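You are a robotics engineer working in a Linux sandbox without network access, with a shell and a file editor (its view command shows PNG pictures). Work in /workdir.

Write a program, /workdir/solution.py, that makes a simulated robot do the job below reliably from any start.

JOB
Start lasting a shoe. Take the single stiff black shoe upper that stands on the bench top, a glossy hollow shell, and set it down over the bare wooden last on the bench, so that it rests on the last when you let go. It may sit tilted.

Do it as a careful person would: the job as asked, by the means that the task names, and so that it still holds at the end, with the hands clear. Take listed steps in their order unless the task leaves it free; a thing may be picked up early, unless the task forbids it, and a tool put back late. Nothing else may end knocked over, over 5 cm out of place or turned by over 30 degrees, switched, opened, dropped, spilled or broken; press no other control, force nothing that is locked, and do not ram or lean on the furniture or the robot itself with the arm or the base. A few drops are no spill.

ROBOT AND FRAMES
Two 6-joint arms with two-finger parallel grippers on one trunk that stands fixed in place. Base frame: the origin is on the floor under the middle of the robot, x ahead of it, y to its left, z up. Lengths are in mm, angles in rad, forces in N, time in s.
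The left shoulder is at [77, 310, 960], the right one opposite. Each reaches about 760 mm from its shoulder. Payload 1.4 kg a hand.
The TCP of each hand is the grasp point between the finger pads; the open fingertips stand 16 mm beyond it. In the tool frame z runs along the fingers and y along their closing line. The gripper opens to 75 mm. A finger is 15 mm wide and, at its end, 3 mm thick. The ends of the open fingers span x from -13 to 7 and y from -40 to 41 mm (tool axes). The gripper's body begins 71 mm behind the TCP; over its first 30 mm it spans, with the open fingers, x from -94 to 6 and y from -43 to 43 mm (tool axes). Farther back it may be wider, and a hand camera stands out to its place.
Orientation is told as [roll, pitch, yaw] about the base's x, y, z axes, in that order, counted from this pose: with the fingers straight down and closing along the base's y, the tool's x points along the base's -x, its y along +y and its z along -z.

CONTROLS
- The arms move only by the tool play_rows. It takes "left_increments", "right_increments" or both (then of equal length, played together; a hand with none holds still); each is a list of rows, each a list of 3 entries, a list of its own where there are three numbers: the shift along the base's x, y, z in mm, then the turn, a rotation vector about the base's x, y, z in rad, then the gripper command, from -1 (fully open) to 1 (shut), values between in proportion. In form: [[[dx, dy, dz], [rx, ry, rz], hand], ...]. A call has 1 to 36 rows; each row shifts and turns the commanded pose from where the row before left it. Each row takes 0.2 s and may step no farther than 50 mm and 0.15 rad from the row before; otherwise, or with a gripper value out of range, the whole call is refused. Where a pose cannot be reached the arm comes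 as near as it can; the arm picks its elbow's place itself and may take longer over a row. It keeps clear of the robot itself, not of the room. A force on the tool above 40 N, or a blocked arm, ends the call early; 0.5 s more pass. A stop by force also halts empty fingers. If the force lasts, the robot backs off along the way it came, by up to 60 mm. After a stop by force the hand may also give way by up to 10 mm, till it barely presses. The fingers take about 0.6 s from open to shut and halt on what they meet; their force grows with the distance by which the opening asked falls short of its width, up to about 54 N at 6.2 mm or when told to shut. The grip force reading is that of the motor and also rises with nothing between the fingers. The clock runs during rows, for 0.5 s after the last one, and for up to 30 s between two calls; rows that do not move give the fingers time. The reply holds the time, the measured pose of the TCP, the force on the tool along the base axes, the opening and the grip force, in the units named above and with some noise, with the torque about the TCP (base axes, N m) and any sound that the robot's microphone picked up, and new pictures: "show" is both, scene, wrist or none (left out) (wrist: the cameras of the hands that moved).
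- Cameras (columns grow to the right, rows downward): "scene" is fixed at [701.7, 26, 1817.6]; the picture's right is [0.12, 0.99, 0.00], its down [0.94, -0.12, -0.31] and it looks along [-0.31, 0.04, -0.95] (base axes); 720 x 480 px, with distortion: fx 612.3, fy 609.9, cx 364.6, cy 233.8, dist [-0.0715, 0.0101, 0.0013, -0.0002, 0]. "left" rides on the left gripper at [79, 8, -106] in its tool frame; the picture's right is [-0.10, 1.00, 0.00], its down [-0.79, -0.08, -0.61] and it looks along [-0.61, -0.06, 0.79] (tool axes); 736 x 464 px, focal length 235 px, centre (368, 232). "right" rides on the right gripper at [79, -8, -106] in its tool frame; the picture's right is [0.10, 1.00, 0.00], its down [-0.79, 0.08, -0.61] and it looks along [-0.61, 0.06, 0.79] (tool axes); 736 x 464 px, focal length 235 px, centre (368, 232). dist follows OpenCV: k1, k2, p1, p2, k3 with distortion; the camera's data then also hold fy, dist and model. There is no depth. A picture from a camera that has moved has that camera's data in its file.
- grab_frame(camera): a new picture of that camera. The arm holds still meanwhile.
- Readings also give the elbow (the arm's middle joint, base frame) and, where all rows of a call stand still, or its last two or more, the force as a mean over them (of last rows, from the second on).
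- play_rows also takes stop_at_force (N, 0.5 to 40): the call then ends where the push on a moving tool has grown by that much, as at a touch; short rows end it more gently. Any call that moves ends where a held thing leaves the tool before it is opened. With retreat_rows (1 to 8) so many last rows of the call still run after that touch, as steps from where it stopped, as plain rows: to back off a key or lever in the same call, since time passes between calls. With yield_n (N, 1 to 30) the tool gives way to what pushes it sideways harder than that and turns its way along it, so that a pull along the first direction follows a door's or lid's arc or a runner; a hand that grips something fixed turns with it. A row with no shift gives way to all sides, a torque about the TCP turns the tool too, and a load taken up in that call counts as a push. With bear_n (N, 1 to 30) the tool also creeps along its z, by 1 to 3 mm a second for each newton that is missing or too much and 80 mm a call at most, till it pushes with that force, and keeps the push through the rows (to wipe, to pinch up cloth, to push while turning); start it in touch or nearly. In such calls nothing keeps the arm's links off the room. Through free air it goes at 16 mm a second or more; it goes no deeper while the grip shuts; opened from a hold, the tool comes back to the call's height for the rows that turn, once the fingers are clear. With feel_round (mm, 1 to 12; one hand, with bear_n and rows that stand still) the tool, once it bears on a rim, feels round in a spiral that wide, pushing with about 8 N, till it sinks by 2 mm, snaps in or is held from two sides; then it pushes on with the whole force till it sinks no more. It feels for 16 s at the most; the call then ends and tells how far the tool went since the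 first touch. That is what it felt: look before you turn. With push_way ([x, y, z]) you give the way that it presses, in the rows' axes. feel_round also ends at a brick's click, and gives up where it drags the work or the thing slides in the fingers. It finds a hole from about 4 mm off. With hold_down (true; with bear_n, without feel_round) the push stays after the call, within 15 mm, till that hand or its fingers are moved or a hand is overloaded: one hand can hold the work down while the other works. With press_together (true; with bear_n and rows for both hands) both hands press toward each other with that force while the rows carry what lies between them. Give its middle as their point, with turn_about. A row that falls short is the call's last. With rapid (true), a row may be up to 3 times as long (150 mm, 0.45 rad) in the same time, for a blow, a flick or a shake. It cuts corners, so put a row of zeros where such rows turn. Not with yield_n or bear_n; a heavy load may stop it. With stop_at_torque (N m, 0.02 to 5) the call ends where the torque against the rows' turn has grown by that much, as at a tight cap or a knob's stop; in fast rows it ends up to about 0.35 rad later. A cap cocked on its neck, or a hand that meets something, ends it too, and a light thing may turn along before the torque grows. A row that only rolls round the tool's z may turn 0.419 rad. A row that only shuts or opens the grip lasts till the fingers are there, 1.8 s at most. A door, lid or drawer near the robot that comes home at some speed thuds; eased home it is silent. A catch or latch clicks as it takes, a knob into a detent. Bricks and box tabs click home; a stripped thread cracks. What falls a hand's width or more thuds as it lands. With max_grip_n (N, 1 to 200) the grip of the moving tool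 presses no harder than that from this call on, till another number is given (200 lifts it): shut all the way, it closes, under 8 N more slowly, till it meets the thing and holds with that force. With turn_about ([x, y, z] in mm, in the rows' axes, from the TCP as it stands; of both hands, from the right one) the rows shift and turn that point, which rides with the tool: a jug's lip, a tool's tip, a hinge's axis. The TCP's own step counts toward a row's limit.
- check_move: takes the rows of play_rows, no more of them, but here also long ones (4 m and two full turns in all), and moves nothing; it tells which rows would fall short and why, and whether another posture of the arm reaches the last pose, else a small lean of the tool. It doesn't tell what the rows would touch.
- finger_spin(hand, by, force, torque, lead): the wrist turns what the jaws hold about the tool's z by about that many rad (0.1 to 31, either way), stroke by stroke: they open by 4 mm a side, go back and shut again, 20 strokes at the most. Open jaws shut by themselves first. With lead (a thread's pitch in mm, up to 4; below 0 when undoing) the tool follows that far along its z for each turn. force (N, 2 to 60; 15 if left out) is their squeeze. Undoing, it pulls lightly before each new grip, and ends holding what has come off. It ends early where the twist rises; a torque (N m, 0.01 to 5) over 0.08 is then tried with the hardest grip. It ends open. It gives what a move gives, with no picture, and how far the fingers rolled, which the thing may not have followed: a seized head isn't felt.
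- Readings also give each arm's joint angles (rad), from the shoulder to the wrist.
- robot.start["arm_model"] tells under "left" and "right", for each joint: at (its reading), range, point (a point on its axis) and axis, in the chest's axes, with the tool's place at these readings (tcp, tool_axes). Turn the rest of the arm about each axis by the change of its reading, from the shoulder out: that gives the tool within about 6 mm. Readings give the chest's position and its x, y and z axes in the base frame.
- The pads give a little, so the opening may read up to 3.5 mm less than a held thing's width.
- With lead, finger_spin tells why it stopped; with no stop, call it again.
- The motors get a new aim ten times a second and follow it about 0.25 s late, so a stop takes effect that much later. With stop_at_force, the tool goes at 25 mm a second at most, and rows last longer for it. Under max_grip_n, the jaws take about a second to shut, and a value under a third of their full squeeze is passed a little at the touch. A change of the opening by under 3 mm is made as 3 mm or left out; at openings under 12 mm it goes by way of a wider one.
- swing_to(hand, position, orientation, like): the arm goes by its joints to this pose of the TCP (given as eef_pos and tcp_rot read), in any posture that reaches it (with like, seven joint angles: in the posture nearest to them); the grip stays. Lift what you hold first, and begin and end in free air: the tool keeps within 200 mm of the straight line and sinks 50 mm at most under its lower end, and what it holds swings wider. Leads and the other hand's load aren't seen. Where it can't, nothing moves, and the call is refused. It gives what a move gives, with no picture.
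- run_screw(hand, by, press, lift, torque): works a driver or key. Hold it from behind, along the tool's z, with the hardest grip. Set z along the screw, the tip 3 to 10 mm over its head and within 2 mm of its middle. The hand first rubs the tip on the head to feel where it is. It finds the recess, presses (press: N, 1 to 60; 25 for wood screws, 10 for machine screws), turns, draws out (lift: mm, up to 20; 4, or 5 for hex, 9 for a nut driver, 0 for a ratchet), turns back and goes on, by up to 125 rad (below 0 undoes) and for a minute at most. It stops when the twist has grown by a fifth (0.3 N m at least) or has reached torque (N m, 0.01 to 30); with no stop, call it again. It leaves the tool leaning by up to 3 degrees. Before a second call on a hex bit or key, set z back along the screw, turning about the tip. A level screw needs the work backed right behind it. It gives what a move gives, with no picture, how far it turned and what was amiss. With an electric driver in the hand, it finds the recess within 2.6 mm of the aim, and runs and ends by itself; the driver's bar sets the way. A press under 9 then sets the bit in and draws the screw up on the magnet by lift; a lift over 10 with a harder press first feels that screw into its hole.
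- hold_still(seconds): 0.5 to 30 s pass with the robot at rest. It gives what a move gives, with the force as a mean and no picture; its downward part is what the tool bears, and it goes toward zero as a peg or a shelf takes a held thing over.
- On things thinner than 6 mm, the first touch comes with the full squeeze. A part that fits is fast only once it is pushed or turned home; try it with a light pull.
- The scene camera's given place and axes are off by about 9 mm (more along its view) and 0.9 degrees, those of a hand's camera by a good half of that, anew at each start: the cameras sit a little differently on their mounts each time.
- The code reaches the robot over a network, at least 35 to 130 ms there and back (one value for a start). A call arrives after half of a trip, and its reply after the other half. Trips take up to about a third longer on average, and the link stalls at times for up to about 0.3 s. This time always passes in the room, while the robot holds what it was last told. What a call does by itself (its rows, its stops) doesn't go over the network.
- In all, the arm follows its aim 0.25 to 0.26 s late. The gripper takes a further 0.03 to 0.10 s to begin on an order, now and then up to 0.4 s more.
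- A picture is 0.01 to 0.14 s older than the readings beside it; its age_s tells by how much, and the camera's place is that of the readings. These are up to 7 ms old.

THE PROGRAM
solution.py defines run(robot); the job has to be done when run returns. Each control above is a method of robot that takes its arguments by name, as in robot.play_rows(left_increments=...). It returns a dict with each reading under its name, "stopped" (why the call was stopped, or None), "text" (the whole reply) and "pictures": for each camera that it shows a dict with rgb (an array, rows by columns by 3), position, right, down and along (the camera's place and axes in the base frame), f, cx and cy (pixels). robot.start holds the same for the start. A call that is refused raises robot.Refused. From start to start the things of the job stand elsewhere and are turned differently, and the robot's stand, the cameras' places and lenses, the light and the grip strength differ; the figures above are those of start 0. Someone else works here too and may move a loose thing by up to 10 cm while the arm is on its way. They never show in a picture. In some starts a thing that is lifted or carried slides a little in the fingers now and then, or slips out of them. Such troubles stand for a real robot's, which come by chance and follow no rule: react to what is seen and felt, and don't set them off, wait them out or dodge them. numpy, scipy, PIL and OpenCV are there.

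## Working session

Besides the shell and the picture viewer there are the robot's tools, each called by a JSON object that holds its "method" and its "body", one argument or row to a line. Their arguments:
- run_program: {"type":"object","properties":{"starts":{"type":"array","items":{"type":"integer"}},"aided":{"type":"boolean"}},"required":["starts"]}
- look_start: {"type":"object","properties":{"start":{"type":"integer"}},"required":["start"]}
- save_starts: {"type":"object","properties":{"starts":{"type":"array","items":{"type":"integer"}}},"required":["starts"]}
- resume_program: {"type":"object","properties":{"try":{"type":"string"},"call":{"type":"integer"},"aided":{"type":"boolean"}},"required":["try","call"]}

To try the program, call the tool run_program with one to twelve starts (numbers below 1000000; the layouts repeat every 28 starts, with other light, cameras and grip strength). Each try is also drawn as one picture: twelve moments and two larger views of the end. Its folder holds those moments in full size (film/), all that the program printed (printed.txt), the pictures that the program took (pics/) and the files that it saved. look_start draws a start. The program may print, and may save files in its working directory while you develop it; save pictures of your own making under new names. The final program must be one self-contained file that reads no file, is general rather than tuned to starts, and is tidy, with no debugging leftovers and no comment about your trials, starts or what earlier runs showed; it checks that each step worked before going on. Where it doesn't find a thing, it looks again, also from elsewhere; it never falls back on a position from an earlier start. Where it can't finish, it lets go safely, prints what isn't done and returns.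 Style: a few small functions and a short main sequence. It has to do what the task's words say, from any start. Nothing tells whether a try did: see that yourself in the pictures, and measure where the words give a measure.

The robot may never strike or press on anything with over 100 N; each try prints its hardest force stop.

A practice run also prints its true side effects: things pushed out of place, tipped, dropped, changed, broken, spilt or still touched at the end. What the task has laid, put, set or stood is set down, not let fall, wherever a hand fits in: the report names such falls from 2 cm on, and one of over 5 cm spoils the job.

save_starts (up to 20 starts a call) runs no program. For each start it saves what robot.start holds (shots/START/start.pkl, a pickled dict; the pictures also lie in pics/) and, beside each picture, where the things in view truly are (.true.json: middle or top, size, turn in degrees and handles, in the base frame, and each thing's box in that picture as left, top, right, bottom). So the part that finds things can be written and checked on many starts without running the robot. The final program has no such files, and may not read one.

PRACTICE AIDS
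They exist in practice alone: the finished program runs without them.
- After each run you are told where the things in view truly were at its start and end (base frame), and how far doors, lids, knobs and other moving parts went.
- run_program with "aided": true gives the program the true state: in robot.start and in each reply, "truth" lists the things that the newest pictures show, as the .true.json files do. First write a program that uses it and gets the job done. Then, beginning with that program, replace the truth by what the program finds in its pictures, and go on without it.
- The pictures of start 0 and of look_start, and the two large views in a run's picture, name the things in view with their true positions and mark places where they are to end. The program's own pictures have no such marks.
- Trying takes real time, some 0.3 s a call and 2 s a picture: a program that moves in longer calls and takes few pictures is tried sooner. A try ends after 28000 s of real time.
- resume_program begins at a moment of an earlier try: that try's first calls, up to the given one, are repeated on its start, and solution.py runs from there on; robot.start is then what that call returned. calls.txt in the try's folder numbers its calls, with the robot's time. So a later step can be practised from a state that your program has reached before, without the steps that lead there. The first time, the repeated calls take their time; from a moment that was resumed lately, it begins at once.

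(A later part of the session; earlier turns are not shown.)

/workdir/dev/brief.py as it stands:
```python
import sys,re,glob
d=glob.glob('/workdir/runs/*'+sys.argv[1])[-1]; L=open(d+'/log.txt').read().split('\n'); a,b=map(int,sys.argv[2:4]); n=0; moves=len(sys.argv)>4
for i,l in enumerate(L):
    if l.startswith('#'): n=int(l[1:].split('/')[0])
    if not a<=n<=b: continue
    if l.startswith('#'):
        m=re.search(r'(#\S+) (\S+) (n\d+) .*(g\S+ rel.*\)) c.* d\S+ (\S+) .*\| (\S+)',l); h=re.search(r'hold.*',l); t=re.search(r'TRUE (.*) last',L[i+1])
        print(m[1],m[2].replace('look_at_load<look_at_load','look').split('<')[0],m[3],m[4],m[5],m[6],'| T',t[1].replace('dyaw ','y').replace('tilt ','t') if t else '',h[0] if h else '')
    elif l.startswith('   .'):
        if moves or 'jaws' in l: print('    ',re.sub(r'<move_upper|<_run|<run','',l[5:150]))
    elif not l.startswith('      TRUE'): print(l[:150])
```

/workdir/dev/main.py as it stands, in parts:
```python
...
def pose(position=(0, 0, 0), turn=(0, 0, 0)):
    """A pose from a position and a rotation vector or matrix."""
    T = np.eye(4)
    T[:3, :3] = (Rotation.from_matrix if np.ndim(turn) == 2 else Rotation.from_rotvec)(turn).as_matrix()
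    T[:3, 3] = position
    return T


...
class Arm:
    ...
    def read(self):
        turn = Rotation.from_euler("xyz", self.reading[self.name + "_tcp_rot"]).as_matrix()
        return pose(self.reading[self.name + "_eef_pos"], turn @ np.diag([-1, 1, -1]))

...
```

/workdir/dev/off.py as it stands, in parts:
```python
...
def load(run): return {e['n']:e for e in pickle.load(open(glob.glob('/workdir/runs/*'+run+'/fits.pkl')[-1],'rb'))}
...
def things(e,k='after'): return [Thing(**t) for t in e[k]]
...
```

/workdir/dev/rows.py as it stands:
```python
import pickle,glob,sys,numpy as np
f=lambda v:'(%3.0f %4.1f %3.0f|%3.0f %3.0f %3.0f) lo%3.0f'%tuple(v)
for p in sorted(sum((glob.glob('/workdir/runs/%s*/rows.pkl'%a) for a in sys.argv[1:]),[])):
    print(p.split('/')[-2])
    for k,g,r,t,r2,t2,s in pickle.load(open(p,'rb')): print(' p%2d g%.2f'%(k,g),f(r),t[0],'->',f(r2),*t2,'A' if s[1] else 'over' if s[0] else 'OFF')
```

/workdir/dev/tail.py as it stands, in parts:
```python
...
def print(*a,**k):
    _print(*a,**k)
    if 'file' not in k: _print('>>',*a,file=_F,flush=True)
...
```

{"method": "run_program", "body": {
  "starts": [84,85,86,87,91,92,94,95,96,97,100,101],
  "aided": true
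}}

```text
start 84: the program ran to its end; ended at 482 s after 391 calls; force stops 0; side effects: upper stack is still touched; picture: runs/024_start84/film.png
truly, at the start (base frame, mm): stiffened upper middle [503.0, 181.0, 829.0], turned 149.0 degrees; right-foot square-toed flat last middle [458.0, -217.0, 839.0], turned 107.0 degrees
truly, at the end (base frame, mm): stiffened upper middle [242.0, -239.0, 1168.0], turned 22.0 degrees; right-foot square-toed flat last middle [458.0, -214.0, 839.0], turned 106.0 degrees
truly, parts that move: bench stove knob turns from 0 (shut) to 150 (open) degrees: 0 at the start, 0 to 0 on the way, 0 at the end; pincer handle turns from 0 (shut) to 42 (open) degrees: 10 at the start, 10 to 10 on the way, 10 at the end

start 85: the program ran to its end; ended at 581 s after 526 calls; force stops 0; side effects: none; picture: runs/024_start85/film.png
truly, at the start (base frame, mm): stiffened upper middle [547.0, 130.0, 829.0], turned 58.0 degrees; right-foot square-toed flat last middle [563.0, -179.0, 839.0], turned -112.0 degrees
truly, at the end (base frame, mm): stiffened upper middle [563.0, -195.0, 868.0], turned -111.0 degrees; right-foot square-toed flat last middle [563.0, -179.0, 839.0], turned -112.0 degrees
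truly, parts that move: pincer handle turns from 0 (shut) to 42 (open) degrees: 10 at the start, 10 to 10 on the way, 10 at the end

start 86: the program ran to its end; ended at 212 s after 160 calls; force stops 0; side effects: none; picture: runs/024_start86/film.png
truly, at the start (base frame, mm): stiffened upper middle [502.0, 130.0, 829.0], turned -7.0 degrees; right-foot square-toed flat last middle [455.0, -223.0, 839.0], turned 108.0 degrees; lasting margin middle [721.0, -102.0, 901.0], its own corners [[790.0, -63.0, 887.0], [672.0, -78.0, 915.0], [672.0, -131.0, 916.0], [790.0, -131.0, 887.0]], 49% lying open; lasting margin middle [721.0, -248.0, 900.0], its own corners [[790.0, -220.0, 887.0], [672.0, -219.0, 914.0], [672.0, -272.0, 914.0], [790.0, -288.0, 887.0]], 44% lying open
truly, at the end (base frame, mm): stiffened upper middle [451.0, -227.0, 842.0], turned 103.0 degrees; right-foot square-toed flat last middle [450.0, -216.0, 839.0], turned 108.0 degrees
truly, parts that move: bench stove knob turns from 0 (shut) to 150 (open) degrees: 0 at the start, 0 to 0 on the way, 0 at the end; pincer handle turns from 0 (shut) to 42 (open) degrees: 10 at the start, 10 to 10 on the way, 10 at the end

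start 87: the program ran to its end; ended at 561 s after 472 calls; force stops 0; side effects: none; picture: runs/024_start87/film.png
truly, at the start (base frame, mm): stiffened upper middle [530.0, 177.0, 829.0], turned 114.0 degrees; right-foot square-toed flat last middle [546.0, -48.0, 839.0], turned -178.0 degrees; lasting margin middle [771.0, -148.0, 900.0], its own corners [[840.0, -120.0, 887.0], [722.0, -119.0, 914.0], [722.0, -172.0, 914.0], [840.0, -187.0, 887.0]], 44% lying open; pincer handle middle [830.0, -285.0, 809.0], turned to 10.0 degrees (shut 0.0, open 42.0); pincers middle [828.0, -306.0, 809.0], turned 9.0 degrees
truly, at the end (base frame, mm): stiffened upper middle [518.0, -51.0, 868.0], turned -177.0 degrees; right-foot square-toed flat last middle [544.0, -48.0, 839.0], turned -178.0 degrees
truly, parts that move: pincer handle turns from 0 (shut) to 42 (open) degrees: 10 at the start, 10 to 10 on the way, 10 at the end; bench stove knob turns from 0 (shut) to 150 (open) degrees: 0 at the start, 0 to 0 on the way, 0 at the end

start 91: the program ran to its end; ended at 336 s after 174 calls; force stops 0; side effects: none; picture: runs/024_start91/film.png
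truly, at the start (base frame, mm): stiffened upper middle [557.0, 26.0, 829.0], turned 97.0 degrees; right-foot square-toed flat last middle [528.0, -277.0, 839.0], turned 138.0 degrees
truly, at the end (base frame, mm): stiffened upper middle [564.0, -246.0, 864.0], turned 50.0 degrees; right-foot square-toed flat last middle [528.0, -277.0, 839.0], turned 138.0 degrees
truly, parts that move: pincer handle turns from 0 (shut) to 42 (open) degrees: 10 at the start, 10 to 10 on the way, 10 at the end

start 92: the program ran to its end; ended at 345 s after 311 calls; force stops 0; side effects: none; picture: runs/024_start92/film.png
truly, at the start (base frame, mm): stiffened upper middle [514.0, 211.0, 829.0], turned 126.0 degrees; right-foot square-toed flat last middle [508.0, -149.0, 839.0], turned -131.0 degrees
truly, at the end (base frame, mm): stiffened upper middle [519.0, -144.0, 841.0], turned -132.0 degrees; right-foot square-toed flat last middle [508.0, -149.0, 839.0], turned -131.0 degrees
truly, parts that move: bench stove knob turns from 0 (shut) to 150 (open) degrees: 0 at the start, 0 to 0 on the way, 0 at the end; pincer handle turns from 0 (shut) to 42 (open) degrees: 10 at the start, 10 to 10 on the way, 10 at the end

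start 94: the program ran to its end; ended at 213 s after 137 calls; force stops 0; side effects: upper stack on the floor; upper stack was dropped, not set down; picture: runs/024_start94/film.png
truly, at the start (base frame, mm): stiffened upper middle [499.0, 238.0, 829.0], turned -120.0 degrees; right-foot square-toed flat last middle [471.0, -174.0, 839.0], turned 129.0 degrees
truly, at the end (base frame, mm): stiffened upper middle [271.0, -98.0, 29.0], turned 86.0 degrees; right-foot square-toed flat last middle [471.0, -174.0, 839.0], turned 129.0 degrees
truly, parts that move: bench stove knob turns from 0 (shut) to 150 (open) degrees: 0 at the start, 0 to 0 on the way, 0 at the end; pincer handle turns from 0 (shut) to 42 (open) degrees: 10 at the start, 10 to 10 on the way, 10 at the end

start 95: the program ran to its end; ended at 558 s after 485 calls; force stops 0; side effects: none; picture: runs/024_start95/film.png
truly, at the start (base frame, mm): stiffened upper middle [500.0, 160.0, 829.0], turned 12.0 degrees; right-foot square-toed flat last middle [526.0, -158.0, 839.0], turned -142.0 degrees; lasting margin middle [721.0, -148.0, 900.0], its own corners [[790.0, -120.0, 887.0], [672.0, -119.0, 914.0], [672.0, -172.0, 914.0], [790.0, -188.0, 887.0]], 44% lying open
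truly, at the end (base frame, mm): stiffened upper middle [500.0, -168.0, 868.0], turned -141.0 degrees; right-foot square-toed flat last middle [524.0, -159.0, 839.0], turned -142.0 degrees
truly, parts that move: bench stove knob turns from 0 (shut) to 150 (open) degrees: 0 at the start, 0 to 0 on the way, 0 at the end; pincer handle turns from 0 (shut) to 42 (open) degrees: 10 at the start, 10 to 10 on the way, 10 at the end

start 96: the program ran to its end; ended at 199 s after 127 calls; force stops 0; side effects: upper stack on the floor; upper stack was dropped, not set down; picture: runs/024_start96/film.png
truly, at the start (base frame, mm): stiffened upper middle [553.0, 145.0, 829.0], turned 77.0 degrees; right-foot square-toed flat last middle [518.0, -128.0, 839.0], turned 103.0 degrees; lasting margin middle [721.0, -198.0, 900.0], its own corners [[790.0, -170.0, 887.0], [672.0, -169.0, 914.0], [672.0, -222.0, 914.0], [790.0, -238.0, 887.0]], 44% lying open; lasting margin middle [721.0, -52.0, 901.0], its own corners [[790.0, -13.0, 887.0], [672.0, -28.0, 915.0], [672.0, -81.0, 916.0], [790.0, -81.0, 887.0]], 49% lying open
truly, at the end (base frame, mm): stiffened upper middle [265.0, 269.0, 16.0], turned 25.0 degrees; right-foot square-toed flat last middle [518.0, -128.0, 839.0], turned 103.0 degrees
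truly, parts that move: bench stove knob turns from 0 (shut) to 150 (open) degrees: 0 at the start, 0 to 0 on the way, 0 at the end; pincer handle turns from 0 (shut) to 42 (open) degrees: 10 at the start, 10 to 10 on the way, 10 at the end; heel tack slides from 0 (shut) to 10 (open) mm: 0 at the start, 0 to 0 on the way, 0 at the end

start 97: the program ran to its end; ended at 506 s after 479 calls; force stops 0; side effects: none; picture: runs/024_start97/film.png
truly, at the start (base frame, mm): stiffened upper middle [499.0, 122.0, 829.0], turned -131.0 degrees; right-foot square-toed flat last middle [502.0, -200.0, 839.0], turned -4.0 degrees
truly, at the end (base frame, mm): stiffened upper middle [518.0, -205.0, 869.0], turned -3.0 degrees; right-foot square-toed flat last middle [501.0, -200.0, 839.0], turned -4.0 degrees
truly, parts that move: bench stove knob turns from 0 (shut) to 150 (open) degrees: 0 at the start, 0 to 0 on the way, 0 at the end; pincer handle turns from 0 (shut) to 42 (open) degrees: 10 at the start, 10 to 10 on the way, 10 at the end

start 100: the program ran to its end; ended at 402 s after 338 calls; force stops 0; side effects: upper stack on the floor; upper stack was dropped, not set down; picture: runs/024_start100/film.png
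truly, at the start (base frame, mm): stiffened upper middle [560.0, 295.0, 829.0], turned 96.0 degrees; right-foot square-toed flat last middle [482.0, -158.0, 839.0], turned -150.0 degrees
truly, at the end (base frame, mm): right-foot square-toed flat last middle [482.0, -158.0, 839.0], turned -151.0 degrees
truly, parts that move: bench stove knob turns from 0 (shut) to 150 (open) degrees: 0 at the start, 0 to 0 on the way, 0 at the end; pincer handle turns from 0 (shut) to 42 (open) degrees: 10 at the start, 10 to 10 on the way, 10 at the end

start 101: the program ran to its end; ended at 185 s after 120 calls; force stops 0; side effects: upper stack is still touched; picture: runs/024_start101/film.png
truly, at the start (base frame, mm): stiffened upper middle [465.0, 171.0, 829.0], turned -16.0 degrees; right-foot square-toed flat last middle [447.0, -105.0, 839.0], turned -22.0 degrees; lasting margin middle [671.0, -2.0, 901.0], its own corners [[740.0, 37.0, 887.0], [622.0, 22.0, 915.0], [622.0, -31.0, 916.0], [740.0, -30.0, 887.0]], 49% lying open; lasting margin middle [671.0, -148.0, 900.0], its own corners [[740.0, -120.0, 887.0], [622.0, -119.0, 914.0], [622.0, -172.0, 914.0], [740.0, -187.0, 887.0]], 44% lying open
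truly, at the end (base frame, mm): stiffened upper middle [271.0, -220.0, 1135.0], turned 56.0 degrees; right-foot square-toed flat last middle [447.0, -105.0, 839.0], turned -22.0 degrees
truly, parts that move: bench stove knob turns from 0 (shut) to 150 (open) degrees: 0 at the start, 0 to 0 on the way, 0 at the end; pincer handle turns from 0 (shut) to 42 (open) degrees: 10 at the start, 10 to 10 on the way, 10 at the end
```

```bash
cd /workdir/dev; python3 rows.py 024; for s in 84 86 91 92 94 96 100 101; do echo $s; grep -h "Setback\|Traceback\|Error" ../runs/024_start$s/log.txt | sort | uniq -c | cut -c1-150; done
```

```text
024_start100
 p15 g0.02 ( 13  5.0  45|  7  16   0) lo 13 [22, 0, 71] -> ( 19 -8.8  39| 35  14   4) lo  1 [29, -24, 59] 5 39 over
 p15 g0.04 ( 11  7.6  46|  3  16  -0) lo 13 [20, 7, 71] -> ( 10  9.4  45|  3  13  -1) lo 18 [18, 10, 68] 0 15 A
 p11 g0.07 ( 12  4.2  46|  3  16   1) lo 13 [21, 7, 70] -> ( 10  8.2  47|  5  14  -0) lo 17 [20, 9, 69] 1 16 A
024_start84
 p14 g0.01 ( 14  8.2  47|  6  15   1) lo 17 [24, 6, 72] -> ( 14  7.9  46|  6  16   1) lo 13 [24, 5, 69] 1 18 A
 p19 g0.07 ( 11  3.1  48|  3  16  -0) lo 15 [22, 3, 70] -> ( 12  3.0  47| 17  16   0) lo 13 [22, -4, 69] 1 23 A
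 p19 g0.14 (  9  6.4  49|  7  18  -0) lo 12 [19, 5, 70] -> ( 19 10.7  44|-26  16   3) lo  5 [27, 24, 63] 3 32 over
 p19 g0.04 ( 10  4.1  47|  1  14  -1) lo 18 [19, 5, 69] -> (  9  4.9  46| 13  14  -1) lo 16 [17, -1, 69] 0 20 A
 p19 g0.09 ( 10  4.3  44|  7  15  -0) lo 12 [19, 3, 67] -> (  9  4.5  46| 10  15  -0) lo 15 [18, 1, 69] 1 18 A
024_start85
 p12 g0.03 ( 15  6.1  45|  3  16  -0) lo 12 [21, 3, 71] -> ( 16  6.2  43| 18  17   0) lo  6 [24, -3, 69] 1 24 A
 p10 g0.07 ( 15  5.4  45|  2  16   0) lo 12 [21, 7, 67] -> ( 12 10.3  46|  2  16   2) lo 13 [19, 9, 70] 2 16 A
 p 4 g0.07 ( 10  5.5  46|  6  15   0) lo 15 [17, 4, 72] -> (  9  8.0  43| 13  13   0) lo 15 [15, 1, 68] 0 19 A
 p10 g0.03 ( 14  3.6  48|  6  17   0) lo 14 [20, 3, 71] -> ( 12  7.7  46| 12  16   0) lo 13 [19, 2, 69] 0 20 A
 p11 g0.11 ( 11  2.9  48|  1  17  -0) lo 14 [17, 4, 71] -> (  9  7.9  43| 17  13  -2) lo 14 [14, -1, 67] -2 21 A
 p12 g0.01 ( 16  5.1  48|  7  15   0) lo 18 [21, 2, 73] -> ( 13  7.8  45| 13  16   0) lo 12 [20, 1, 69] 0 20 A
 p11 g0.07 ( 10  5.0  45|  5  15  -0) lo 14 [16, 5, 68] -> (  9  9.9  43|  7  13   2) lo 16 [15, 6, 68] 1 15 A
024_start87
 p13 g0.35 ( 12  6.9  44|  3  15  -2) lo 13 [22, 11, 72] -> ( 14 14.9  41|-16  17   3) lo  5 [25, 24, 63] 3 24 over
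 p16 g0.05 ( 11  8.2  47|  4  14   0) lo 19 [21, 7, 71] -> (  9  8.3  46|  4  14   0) lo 16 [20, 7, 70] 1 16 A
 p16 g0.00 ( 14  3.8  47|  7  15  -0) lo 17 [24, 1, 71] -> ( 14  5.0  46| 15  16   1) lo 13 [25, -2, 68] 1 22 A
 p12 g0.00 ( 10  8.2  46|  7  15   0) lo 15 [22, 6, 70] -> ( 11  8.5  45|  6  15  -0) lo 14 [22, 6, 70] 1 18 A
 p12 g0.11 ( 10  8.9  46|  3  17  -0) lo 12 [21, 9, 70] -> (  6 15.9  40|-25  14   4) lo  6 [15, 28, 61] 4 29 over
 p12 g0.00 ( 13  4.4  46|  4  14  -0) lo 18 [25, 6, 71] -> ( 14  6.2  45|  3  16  -1) lo 13 [25, 7, 69] 0 17 A
 p12 g0.00 ( 13  4.7  50|  3  17   0) lo 16 [25, 6, 73] -> ( 15  5.6  45| 11  17  -1) lo 10 [26, 2, 68] 1 20 A
024_start92
 p13 g0.05 ( 10  4.4  46|  6  16   0) lo 14 [18, 2, 71] -> ( 10  5.3  45| 10  14  -1) lo 16 [17, 2, 69] 1 18 A
 p10 g0.08 ( 13  6.4  45|  3  14  -0) lo 16 [20, 8, 68] -> (  3 17.7  36|-22  12   6) lo  7 [7, 28, 57] 6 25 over
 p10 g0.03 ( 14  8.3  46|  3  16  -0) lo 14 [21, 9, 68] -> (  6 18.6  39|-23  13   5) lo  6 [10, 30, 59] 6 27 over
 p12 g0.03 ( 10  2.7  44|  0  14  -0) lo 17 [16, 3, 70] -> (-11  4.5  16| -1  -7  -1) lo  5 [-11, 5, 41] -1 6 over
024_start95
 p 4 g0.00 ( 11  7.5  45|  2  15   1) lo 13 [21, 6, 70] -> ( 10  8.0  44|  3  15   0) lo 13 [21, 7, 70] 1 16 A
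 p10 g0.05 ( 15  7.1  45|  1  18   1) lo  9 [26, 9, 68] -> ( 16 16.4  39|-13  18   3) lo  4 [26, 22, 63] 3 22 over
 p12 g0.07 ( 10  5.1  45|  6  16  -0) lo 12 [19, 4, 69] -> (  5  9.3  42|  9  13  -2) lo 14 [17, 4, 68] 0 17 A
 p16 g0.06 ( 12  5.7  47|  6  18  -0) lo 10 [23, 4, 71] -> ( 13  6.8  45| 10  17   1) lo 11 [25, 2, 69] 1 20 A
 p10 g0.14 (  9  5.8  47|  2  18   0) lo 10 [21, 8, 69] -> (  9  9.2  45|  6  15  -1) lo 15 [20, 6, 69] 0 16 A
 p16 g0.01 ( 13  4.8  45| -0  16  -1) lo 14 [23, 7, 69] -> ( 14  6.3  46|  1  16   0) lo 13 [25, 7, 69] 1 17 A
 p 4 g0.13 (  9  5.6  45|  3  16   1) lo 12 [19, 4, 68] -> ( 13  2.7  45| 24  16  -0) lo  7 [24, -8, 68] 1 29 A
024_start97
 p 2 g0.03 ( 12  7.3  45|  6  15  -0) lo 14 [18, 3, 69] -> ( 12  7.3  44| 11  14   1) lo 16 [16, 2, 69] 1 18 A
 p 1 g0.22 ( 11  8.0  46|  4  18   0) lo 10 [22, 7, 70] -> ( 18  8.6  45|  9  17   0) lo 10 [26, 5, 69] 1 19 A
 p 1 g0.19 ( 10  3.9  45|  5  16   0) lo 12 [18, 1, 70] -> (  9  4.0  44| 14  13   0) lo 17 [14, -2, 68] 1 19 A
 p 1 g0.02 ( 13  7.5  47|  1  16  -0) lo 14 [23, 8, 71] -> ( 18  6.4  45|  1  16  -2) lo 12 [24, 8, 70] 0 16 A
 p 1 g0.00 ( 13  7.4  45|  6  14   0) lo 16 [19, 4, 69] -> ( 13  7.6  45|  7  14   0) lo 16 [19, 4, 69] 0 16 A
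 p 1 g0.02 ( 14  2.4  48|  2  16  -0) lo 15 [20, 1, 72] -> ( 10  7.0  42| 17  13  -3) lo 13 [14, -1, 66] -2 21 A
 p 2 g0.02 ( 12  4.6  47|  7  15   1) lo 16 [19, 1, 71] -> ( 13  4.6  45| 17  14   0) lo 14 [17, -4, 69] 1 22 A
84
      6 Setback the upper was not found
86
      1 Setback the goal is out of reach with this pinch
      1 Setback the upper was not found
91
     10 Setback the upper was not found
92
94
     11 Setback the upper was not found
96
     11 Setback the upper was not found
100
      7 Setback the upper was not found
101
     11 Setback the upper was not found
```

```bash
cd /workdir/dev && for s in 101 94 96; do echo == $s; python3 brief.py 024_start$s 1 100 | grep -v "^ *[0-9]* [0-9.]* " | head -24 | cut -c1-170; done
```

```text
== 101
#1/9 survey n2 g0.00 rel(-80 266 9|-0 -0 5) 0.88 0.87 | T c[-87, 263, 29] y6 t0 
PLAN right 2 None near/far 335 640
#2/15 pick n1 g0.00 rel(-81 264 6|-0 -0 5) 1.00 0.81 | T c[-87, 263, 29] y6 t0 
#3/19 pick n1 g0.00 rel(-82 264 6|0 0 5) 0.99 0.91 | T c[-87, 263, 29] y6 t0 
#4/28 look n1 g0.07 rel(-85 261 31|-2 1 5) 1.00 0.96 | T c[-88, 262, 53] y6 t2 hold(-2 -2 1|-1 -0 0)
#5/32 look n2 g0.08 rel(-2 146 92|0 0 2) 0.99 0.80 | T c[-6, 148, 117] y3 t1 hold(-2 -3 1|-1 -0 1)
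#6/36 look n1 g0.07 rel(17 4 99|0 -0 0) 0.96 0.96 | T c[14, 5, 125] y2 t0 hold(-2 -3 1|-1 -0 1)
#7/43 look n1 g0.05 rel(14 5 80|4 16 -1) 0.98 0.90 | T c[19, 3, 105] y1 t16 hold(-2 -3 0|-1 0 0)
#8/48 look n1 g0.05 rel(16 5 56|4 15 0) 1.00 0.96 | T c[20, 4, 81] y2 t15 hold(-2 -3 0|-1 0 0)
#9/55 look n1 g0.06 rel(15 5 45|5 15 0) 1.00 0.92 | T c[19, 3, 70] y2 t16 hold(-2 -3 1|-1 -0 1)
#10/59 let_go n2 g0.00 rel(21 -1 42|28 16 1) 0.90 0.80 | T c[25, -12, 66] y2 t32 
#11/70 survey n8 g0.00 rel(21 -0 46|29 18 3) 0.13 0.69 | T c[-84, -221, 336] y64 t30 
Setback the upper was not found
#12/75 survey n8 g0.00 rel(-25 4 18|-22 -10 2) 0.12 0.50 | T c[-119, -172, 336] y78 t30 
Setback the upper was not found
#13/80 survey n8 g0.00 rel(-18 4 6|-1 -12 -1) 0.13 0.70 | T c[-66, -276, 335] y50 t30 
Setback the upper was not found
#14/85 survey n8 g0.00 rel(26 -15 49|37 14 -1) 0.11 0.66 | T c[-87, -223, 336] y64 t30 
Setback the upper was not found
#15/90 survey n9 g0.00 rel(-5 -25 20|37 -8 0) 0.10 0.61 | T c[-119, -174, 337] y78 t30 
Setback the upper was not found
#16/95 survey n8 g0.00 rel(-16 -1 3|0 -11 -2) 0.14 0.81 | T c[-65, -279, 335] y49 t30 
Setback the upper was not found
#17/100 survey n8 g0.00 rel(18 8 48|29 18 5) 0.13 0.61 | T c[-86, -222, 336] y64 t30 
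== 94
#1/9 survey n13 g0.00 rel(303 -282 12|-1 -0 111) 0.79 0.91 | T c[303, -281, 29] y111 t0 
PLAN left 13 None near/far 380 680
#2/15 pick n1 g0.00 rel(301 -282 12|-0 -2 110) 0.99 0.92 | T c[303, -281, 29] y111 t0 
#3/19 pick n1 g0.00 rel(301 -284 13|-0 -1 110) 0.99 0.91 | T c[303, -281, 29] y111 t0 
#4/29 look n1 g0.18 rel(295 -284 42|-3 -2 114) 0.96 0.91 | T c[297, -282, 56] y114 t2 hold(-3 4 -1|4 3 0)
#5/33 look n1 g0.28 rel(204 -234 18|-0 0 52) 0.88 0.91 | T c[204, -232, 34] y54 t5 hold(-4 5 -7|3 1 -1)
#6/37 look n1 g0.32 rel(123 -173 62|1 0 29) 0.89 0.91 | T c[124, -169, 84] y31 t4 hold(-2 4 -8|2 1 -1)
#7/41 look n1 g0.33 rel(54 -89 89|1 1 11) 0.95 0.90 | T c[57, -84, 118] y14 t3 hold(3 3 -10|1 0 -1)
#8/45 look n3 g0.32 rel(-3 0 94|1 -1 -3) 0.89 0.48 | T c[-1, 2, 123] y0 t1 hold(4 4 -12|2 -0 0)
#9/52 look n2 g0.32 rel(3 8 83|1 14 2) 0.83 0.55 | T c[13, 10, 108] y2 t17 hold(4 4 -14|3 -0 1)
#10/58 look n2 g0.35 rel(8 8 55|1 15 -1) 0.98 0.69 | T c[19, 11, 82] y1 t18 hold(4 4 -14|2 -0 0)
#11/65 look n1 g0.34 rel(9 5 47|0 16 0) 0.91 0.80 | T c[20, 8, 73] y2 t18 hold(5 4 -13|2 0 0)
#12/72 look n2 g0.34 rel(10 8 48|1 15 -0) 0.92 0.80 | T c[20, 10, 75] y1 t17 hold(5 4 -13|2 0 0)
#13/76 let_go n2 g0.00 rel(17 20 41|-21 13 2) 0.84 0.62 | T c[25, 30, 60] y1 t27 
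#14/87 survey n7 g0.00 rel(30 29 53|-22 18 1) 0.09 0.97 | T c[185, 108, -771] y-42 t142 
Setback the upper was not found
#15/92 survey n7 g0.00 rel(28 14 47|36 12 3) 0.13 1.00 | T c[185, 108, -771] y-42 t142 
Setback the upper was not found
#16/97 survey n7 g0.00 rel(32 24 65|-22 20 3) 0.10 0.99 | T c[185, 108, -771] y-42 t142 
Setback the upper was not found
#17/102 survey n7 g0.00 rel(37 12 43|35 14 0) 0.14 0.82 | T c[185, 108, -771] y-42 t142 
Setback the upper was not found
#18/107 survey n7 g0.00 rel(30 13 47|36 12 4) 0.15 1.00 | T c[185, 108, -771] y-42 t143 
Setback the upper was not found
== 96
#1/9 survey n1 g0.00 rel(254 -101 0|0 0 -27) 0.87 0.99 | T c[258, -96, 29] y-26 t0 
PLAN left 16 None near/far 385 680
#2/15 pick n1 g0.00 rel(254 -100 1|-0 -0 -27) 0.89 0.86 | T c[258, -96, 29] y-26 t0 
#3/19 pick n1 g0.00 rel(253 -100 1|0 -0 -27) 0.96 0.96 | T c[258, -96, 29] y-26 t0 
#4/28 look n1 g0.03 rel(252 -109 30|-3 -4 -31) 0.97 0.94 | T c[256, -102, 57] y-30 t3 hold(-1 -2 -2|-1 -0 -6)
#5/32 look n1 g0.02 rel(125 -90 100|-0 -1 -25) 0.90 0.99 | T c[130, -87, 127] y-23 t0 hold(-0 -2 -2|-1 0 -6)
#6/36 look n1 g0.03 rel(13 4 95|-0 0 -1) 0.93 0.97 | T c[15, 6, 121] y1 t2 hold(-0 -2 -2|-1 0 -6)
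#7/43 look n1 g0.01 rel(11 7 79|3 17 -1) 0.98 0.92 | T c[20, 9, 102] y1 t18 hold(1 -2 -3|-2 1 -7)
#8/48 look n2 g0.03 rel(13 8 56|4 16 1) 0.92 0.77 | T c[22, 8, 80] y2 t17 hold(-0 -2 -3|-1 0 -7)
#9/55 look n2 g0.05 rel(14 5 45|3 16 0) 0.95 0.77 | T c[24, 5, 69] y1 t17 hold(-0 -2 -2|-2 -0 -7)
#10/62 look n1 g0.03 rel(13 6 49|3 17 0) 0.97 0.84 | T c[23, 6, 73] y1 t18 hold(-1 -2 -2|-1 -0 -7)
#11/66 let_go n1 g0.00 rel(16 9 44|-17 16 2) 0.97 0.95 | T c[25, 19, 66] y2 t24 
#12/77 survey n7 g0.00 rel(4 -5 52|-19 17 -2) 0.11 0.97 | T c[444, 157, -784] y-78 t167 
Setback the upper was not found
#13/82 survey n7 g0.00 rel(-14 -52 73|30 17 6) 0.09 0.85 | T c[444, 157, -784] y-78 t167 
Setback the upper was not found
#14/87 survey n7 g0.00 rel(-1 -7 56|-19 17 2) 0.13 1.00 | T c[444, 157, -784] y-78 t167 
Setback the upper was not found
#15/92 survey n7 g0.00 rel(-2 -8 60|-19 15 3) 0.12 1.00 | T c[444, 157, -784] y-78 t167 
Setback the upper was not found
#16/97 survey n7 g0.00 rel(14 -9 73|-16 24 4) 0.12 0.97 | T c[444, 157, -784] y-78 t167 
Setback the upper was not found
#17/102 survey n7 g0.00 rel(-1 -8 57|-19 17 1) 0.13 0.98 | T c[444, 157, -784] y-78 t167 
Setback the upper was not found
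```

View /workdir/runs/024_start101/film.png

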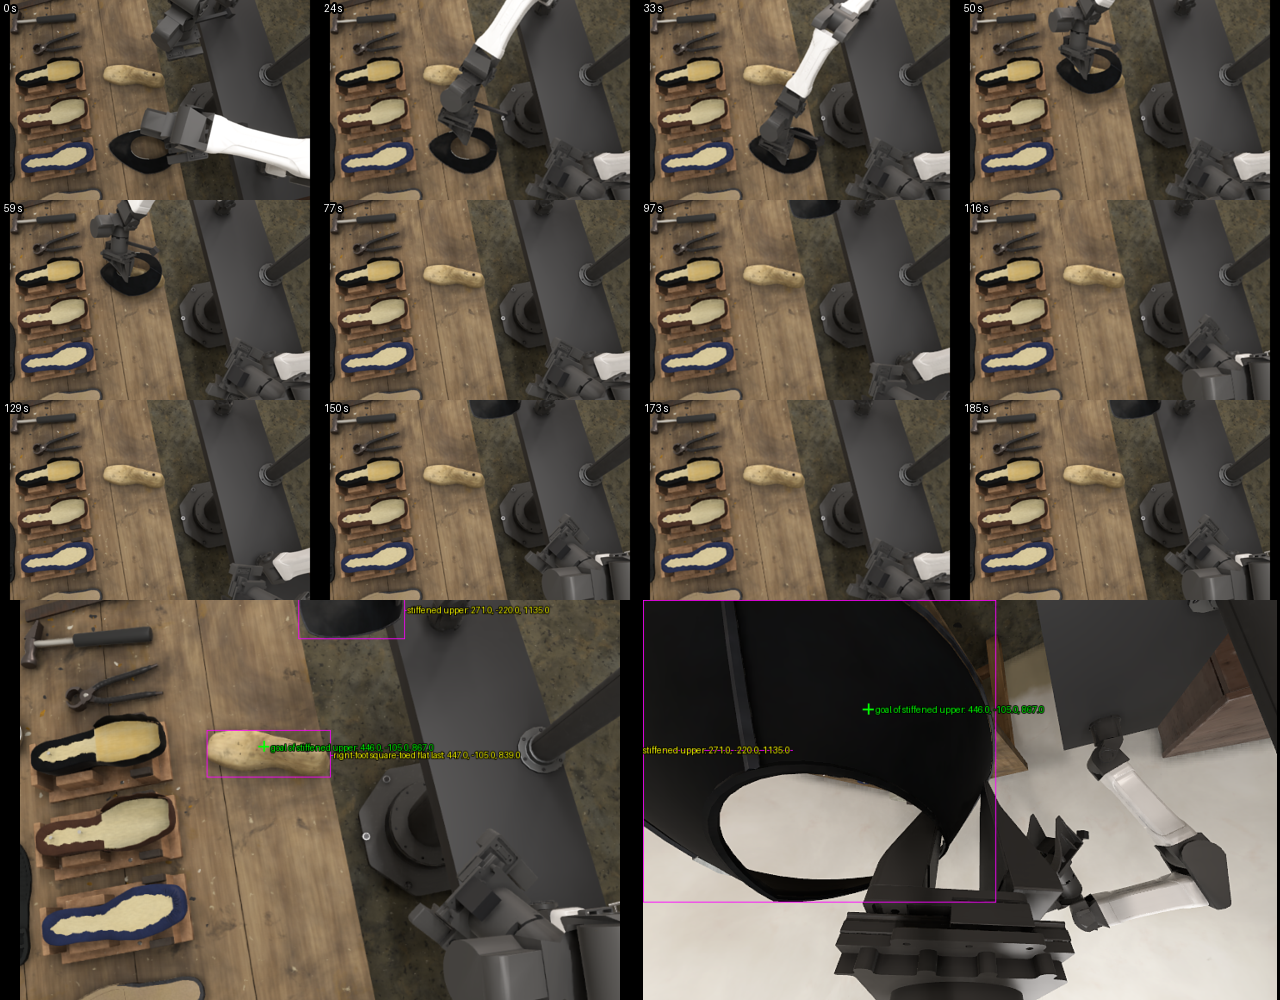

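```bash
cd /workdir/dev && for s in 91 86; do echo == $s; python3 brief.py 024_start$s 1 100 | grep -v "^ *[0-9]* [0-9.]* " | head -27 | cut -c1-170; done; for s in 84 100; do python3 brief.py 024_start$s 1 200 | grep -v "^ *[0-9]* [0-9.]* " | grep -B4 -m1 Setback; done
```

```text
== 91
#1/9 survey n1 g0.00 rel(170 -250 -0|0 -0 -44) 0.85 0.97 | T c[181, -245, 29] y-41 t0 
PLAN left 16 (525 0 800|0 0 135) near/far 425 735
#2/15 pick n1 g0.00 rel(170 -250 0|0 -0 -43) 0.90 0.95 | T c[181, -245, 29] y-41 t0 
#3/19 pick n1 g0.00 rel(170 -251 1|0 -0 -44) 0.92 0.99 | T c[181, -245, 29] y-41 t0 
#4/28 look n1 g0.06 rel(168 -257 26|-4 -3 -47) 0.97 1.00 | T c[179, -251, 55] y-45 t4 hold(1 -2 -1|0 -1 -6)
#5/32 look n1 g0.06 rel(173 -213 34|-0 -0 -6) 0.96 0.86 | T c[182, -208, 64] y-4 t1 hold(1 -2 -1|0 -1 -6)
#6/37 look n1 g0.06 rel(174 -211 10|-0 -1 -5) 0.97 0.89 | T c[183, -205, 40] y-4 t1 hold(1 -2 -1|0 -1 -6)
#7/44 look n1 g0.06 rel(175 -209 -1|-0 -1 -5) 0.95 0.89 | T c[184, -203, 30] y-4 t1 hold(0 -2 -2|-0 -2 -5)
#8/51 look n2 g0.06 rel(174 -210 3|-0 0 -6) 0.98 0.79 | T c[184, -203, 34] y-4 t1 hold(1 -2 -1|0 -1 -6)
#9/55 let_go n2 g0.00 rel(173 -212 -0|-0 -0 -5) 0.95 0.78 | T c[184, -203, 29] y-4 t0 
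#10/66 survey n1 g0.00 rel(173 -211 0|-0 -0 -7) 0.95 1.00 | T c[184, -203, 29] y-4 t0 
PLAN right 16 None near/far 425 730
#11/72 pick n1 g0.00 rel(175 -211 1|0 -0 -7) 0.96 0.91 | T c[184, -203, 29] y-4 t0 
#12/76 pick n1 g0.00 rel(174 -211 1|0 -0 -7) 1.00 0.81 | T c[184, -203, 29] y-4 t0 
#13/86 look n1 g0.01 rel(178 -218 27|-2 -4 -9) 0.98 0.85 | T c[186, -208, 55] y-8 t4 hold(-2 -2 -1|-1 -1 -5)
#14/90 look n1 g0.02 rel(68 -134 99|-1 -2 -5) 0.94 0.83 | T c[75, -130, 128] y-3 t2 hold(-3 -2 -1|-1 -1 -5)
#15/94 look n1 g0.03 rel(11 0 101|-1 -2 1) 0.96 0.94 | T c[14, 3, 129] y2 t2 hold(-2 -2 -1|-1 -1 -5)
#16/101 look n2 g0.00 rel(5 7 80|2 14 -1) 0.97 0.78 | T c[14, 10, 104] y1 t16 hold(-0 -2 -2|-1 -1 -6)
#17/107 look n2 g0.00 rel(7 7 55|2 14 -0) 0.97 0.58 | T c[16, 9, 78] y2 t16 hold(-0 -2 -2|-2 -0 -6)
#18/114 look n2 g0.03 rel(8 6 47|3 14 -1) 0.96 0.62 | T c[17, 8, 70] y3 t16 hold(1 -2 -2|-2 0 -6)
#19/118 let_go n2 g0.00 rel(5 10 41|-6 9 -0) 1.00 0.75 | T c[11, 16, 64] y2 t13 
#20/129 survey n7 g0.00 rel(13 -12 50|14 2 -17) 0.29 0.88 | T c[-6, -47, 64] y-88 t20 
Setback the upper was not found
#21/134 survey n9 g0.00 rel(11 -1 54|1 10 3) 0.21 0.33 | T c[-6, -47, 64] y-88 t20 
Setback the upper was not found
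#22/139 survey n16 g0.00 rel(-1247 428 -1|0 0 113) 0.28 0.32 | T c[-6, -47, 64] y-88 t20 
Setback the upper was not found
== 86
#1/9 survey n1 g0.00 rel(315 -158 -0|0 -0 -115) 0.95 0.92 | T c[321, -154, 29] y-115 t1 
PLAN left 69 (485 80 800|0 0 90) near/far 385 670
#2/15 pick n1 g0.00 rel(315 -157 1|0 -0 -115) 0.92 0.81 | T c[321, -154, 29] y-115 t1 
#3/19 pick n2 g0.00 rel(315 -161 1|0 -0 -114) 0.86 0.68 | T c[321, -154, 29] y-115 t1 
#4/29 look n2 g0.37 rel(302 -158 26|-4 -5 -121) 0.89 0.64 | T c[304, -154, 62] y-124 t6 hold(-7 2 -4|-4 -2 -10)
#5/33 look n1 g0.34 rel(287 -143 35|2 1 -74) 0.90 0.96 | T c[289, -141, 77] y-74 t3 hold(-13 2 -4|-2 -6 -12)
#6/37 look n1 g0.34 rel(267 -126 36|2 -0 -25) 0.95 0.93 | T c[271, -123, 71] y-24 t1 hold(-16 3 -6|-1 -6 -14)
Setback the goal is out of reach with this pinch
#7/45 let_go n1 g0.00 rel(267 -133 -0|0 -0 -33) 0.98 0.93 | T c[273, -129, 29] y-33 t0 
#8/56 survey n1 g0.00 rel(267 -133 0|-0 -0 -33) 0.95 0.93 | T c[273, -129, 29] y-33 t0 
PLAN left 67 (485 40 800|0 0 135) near/far 385 670
#9/62 pick n1 g0.00 rel(267 -133 1|-0 -0 -34) 0.93 0.86 | T c[273, -129, 29] y-33 t0 
#10/66 pick n1 g0.00 rel(267 -132 1|0 -0 -34) 1.00 0.89 | T c[273, -129, 29] y-33 t0 
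#11/75 look n1 g0.25 rel(263 -136 25|-4 -0 -32) 0.91 0.94 | T c[269, -131, 56] y-32 t3 hold(-3 -0 0|4 -1 -1)
#12/79 look n1 g0.19 rel(229 -118 29|1 0 25) 0.91 0.87 | T c[233, -116, 52] y25 t2 hold(-2 -2 -1|2 -1 0)
#13/84 look n1 g0.21 rel(235 -116 6|-2 -0 26) 0.92 0.89 | T c[238, -112, 31] y26 t1 hold(-3 -1 -0|3 -2 -0)
#14/91 look n1 g0.20 rel(233 -115 1|-0 0 25) 0.92 0.94 | T c[235, -111, 27] y26 t1 hold(-3 -1 0|3 -1 -0)
#15/95 let_go n1 g0.00 rel(232 -116 2|-0 0 25) 0.95 0.90 | T c[235, -111, 29] y26 t0 
#16/106 survey n1 g0.00 rel(231 -117 2|-0 -0 25) 0.94 0.93 | T c[235, -111, 29] y26 t0 
PLAN left 14 None near/far 385 670
#17/112 pick n2 g0.00 rel(232 -117 2|-0 -0 25) 0.99 0.63 | T c[235, -111, 29] y26 t0 
#18/116 pick n2 g0.00 rel(232 -116 2|-0 -0 25) 0.98 0.80 | T c[235, -111, 29] y26 t0 
#19/126 look n3 g0.04 rel(240 -127 25|-3 0 19) 0.96 0.53 | T c[244, -122, 54] y19 t2 hold(-5 -2 -3|-1 4 -5)
#20/130 look n1 g0.03 rel(114 -97 98|-0 -0 15) 0.91 0.90 | T c[117, -98, 126] y16 t2 hold(-5 -2 -1|-1 4 -5)
#21/134 look n1 g0.03 rel(-6 -6 125|1 7 -4) 0.88 0.98 | T c[1, -8, 153] y-4 t8 hold(-8 -2 -4|-1 10 -5)
#22/138 look n8 g0.04 rel(5 6 112|-9 -4 12) 0.56 0.22 | T c[6, -6, 122] y-4 t5 hold(-6 3 7|6 -9 -9)
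Setback the upper was not found
#54/344 look n1 g0.01 rel(9 5 56|0 16 -0) 0.95 0.81 | T c[17, 8, 79] y1 t17 hold(-1 3 -2|-2 -0 -5)
#55/351 look n1 g0.07 rel(13 6 45|0 15 -0) 0.94 0.96 | T c[21, 8, 68] y2 t17 hold(-1 3 -2|-1 -0 -5)
#56/355 let_go n1 g0.00 rel(16 9 45|-19 15 0) 0.97 0.80 | T c[24, 22, 65] y2 t25 
#57/366 survey n7 g0.00 rel(25 6 67|-21 23 0) 0.11 0.93 | T c[80, 221, 367] y-70 t58 
Setback the upper was not found
#45/286 look n2 g0.02 rel(16 5 54|4 17 1) 0.94 0.76 | T c[25, 3, 77] y2 t19 hold(-1 3 0|1 -1 0)
#46/293 look n1 g0.08 rel(17 4 43|5 16 1) 0.97 0.85 | T c[27, 2, 67] y2 t18 hold(-1 3 0|1 -1 0)
#47/297 let_go n2 g0.00 rel(22 0 44|24 17 1) 0.92 0.68 | T c[31, -9, 65] y2 t30 
#48/308 survey n7 g0.00 rel(55 -30 78|30 20 -9) 0.11 0.88 | T c[84, -63, -419] y152 t102 
Setback the upper was not found
```

```bash
cd /workdir/dev && cat > hook.py <<'E'
from off import *
import sys
for run,n in (('024_start100',47),('024_start101',10),('024_start96',11),('024_start94',13),('024_start91',19),('024_start84',56)):
    E=load(run); e=E[n]; U,L=things(e); U0=things(E[n-1])[0]
    start,moves=pickle.load(open(f'/workdir/runs/{run}/moves.pkl','rb'))
    lines=open(f'/workdir/runs/{run}/log.txt').read().split('\n'); i=[k for k,l in enumerate(lines) if l.startswith('#%d/'%n)][0]
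    before=[l for l in lines[:i] if l.startswith('   .')][-1]; after=[l for l in lines[i:] if l.startswith('   .')][:6]
    g=lambda l:np.array(eval(l[l.index('['):l.index(']')+1]))
    P=(U.pose@U0.grip)[:3,:3]
    print(run,'in settled pinch frame (x along wall, y normal, z down the wall); y up?',P[2,1].round(2),[np.round((g(l)-g(before))@P).astype(int).tolist() for l in after])
E
python3 hook.py; cat show.py; python3 - <<'E'
import cv2,numpy as np
ims=[cv2.imread(f'/workdir/runs/024_start{s}/o{n:02d}.jpg') for s,n in ((100,47),(96,11),(91,19))]
cv2.imwrite('a.png',cv2.resize(np.vstack(ims),None,fx=.7,fy=.7,interpolation=cv2.INTER_AREA))
E
```

```text
024_start100 in settled pinch frame (x along wall, y normal, z down the wall); y up? -0.82 [[-5, -4, -12], [-2, -7, -22], [-1, -11, -35], [-4, -16, -45], [-4, -18, -57], [-38, -69, -64]]
024_start101 in settled pinch frame (x along wall, y normal, z down the wall); y up? 0.85 [[5, 11, -4], [9, 20, -8], [16, 31, -11], [18, 41, -16], [26, 52, -18], [50, 103, -36]]
024_start96 in settled pinch frame (x along wall, y normal, z down the wall); y up? 0.88 [[-1, 11, -3], [4, 19, -6], [2, 35, -8], [2, 48, -11], [6, 57, -14], [-20, 110, -27]]
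024_start94 in settled pinch frame (x along wall, y normal, z down the wall); y up? -0.46 [[-5, -8, -4], [-11, -19, -9], [-18, -29, -14], [-24, -37, -19], [-27, -45, -22], [-79, -73, -36]]
024_start91 in settled pinch frame (x along wall, y normal, z down the wall); y up? 0.78 [[0, 10, -6], [0, 21, -10], [2, 32, -17], [1, 42, -23], [2, 53, -27], [-26, 100, -52]]
024_start84 in settled pinch frame (x along wall, y normal, z down the wall); y up? -0.9 [[1, -6, -12], [-1, -8, -22], [-3, -11, -33], [-3, -16, -46], [-5, -19, -56], [8, -72, -79]]
import sys,cv2,glob,numpy as np
run=glob.glob('/workdir/runs/*'+sys.argv[1])[-1] if not sys.argv[1].startswith('/') else sys.argv[1]
scale=float(sys.argv[2]); ims=[cv2.imread(f'{run}/o{int(n):02d}.jpg') for n in sys.argv[3:]]
w=max(i.shape[1] for i in ims); M=np.vstack([np.pad(i,((0,0),(0,w-i.shape[1]),(0,0))) for i in ims])
cv2.imwrite('/workdir/dev/a.png',cv2.resize(M,None,fx=scale,fy=scale,interpolation=cv2.INTER_AREA))
```

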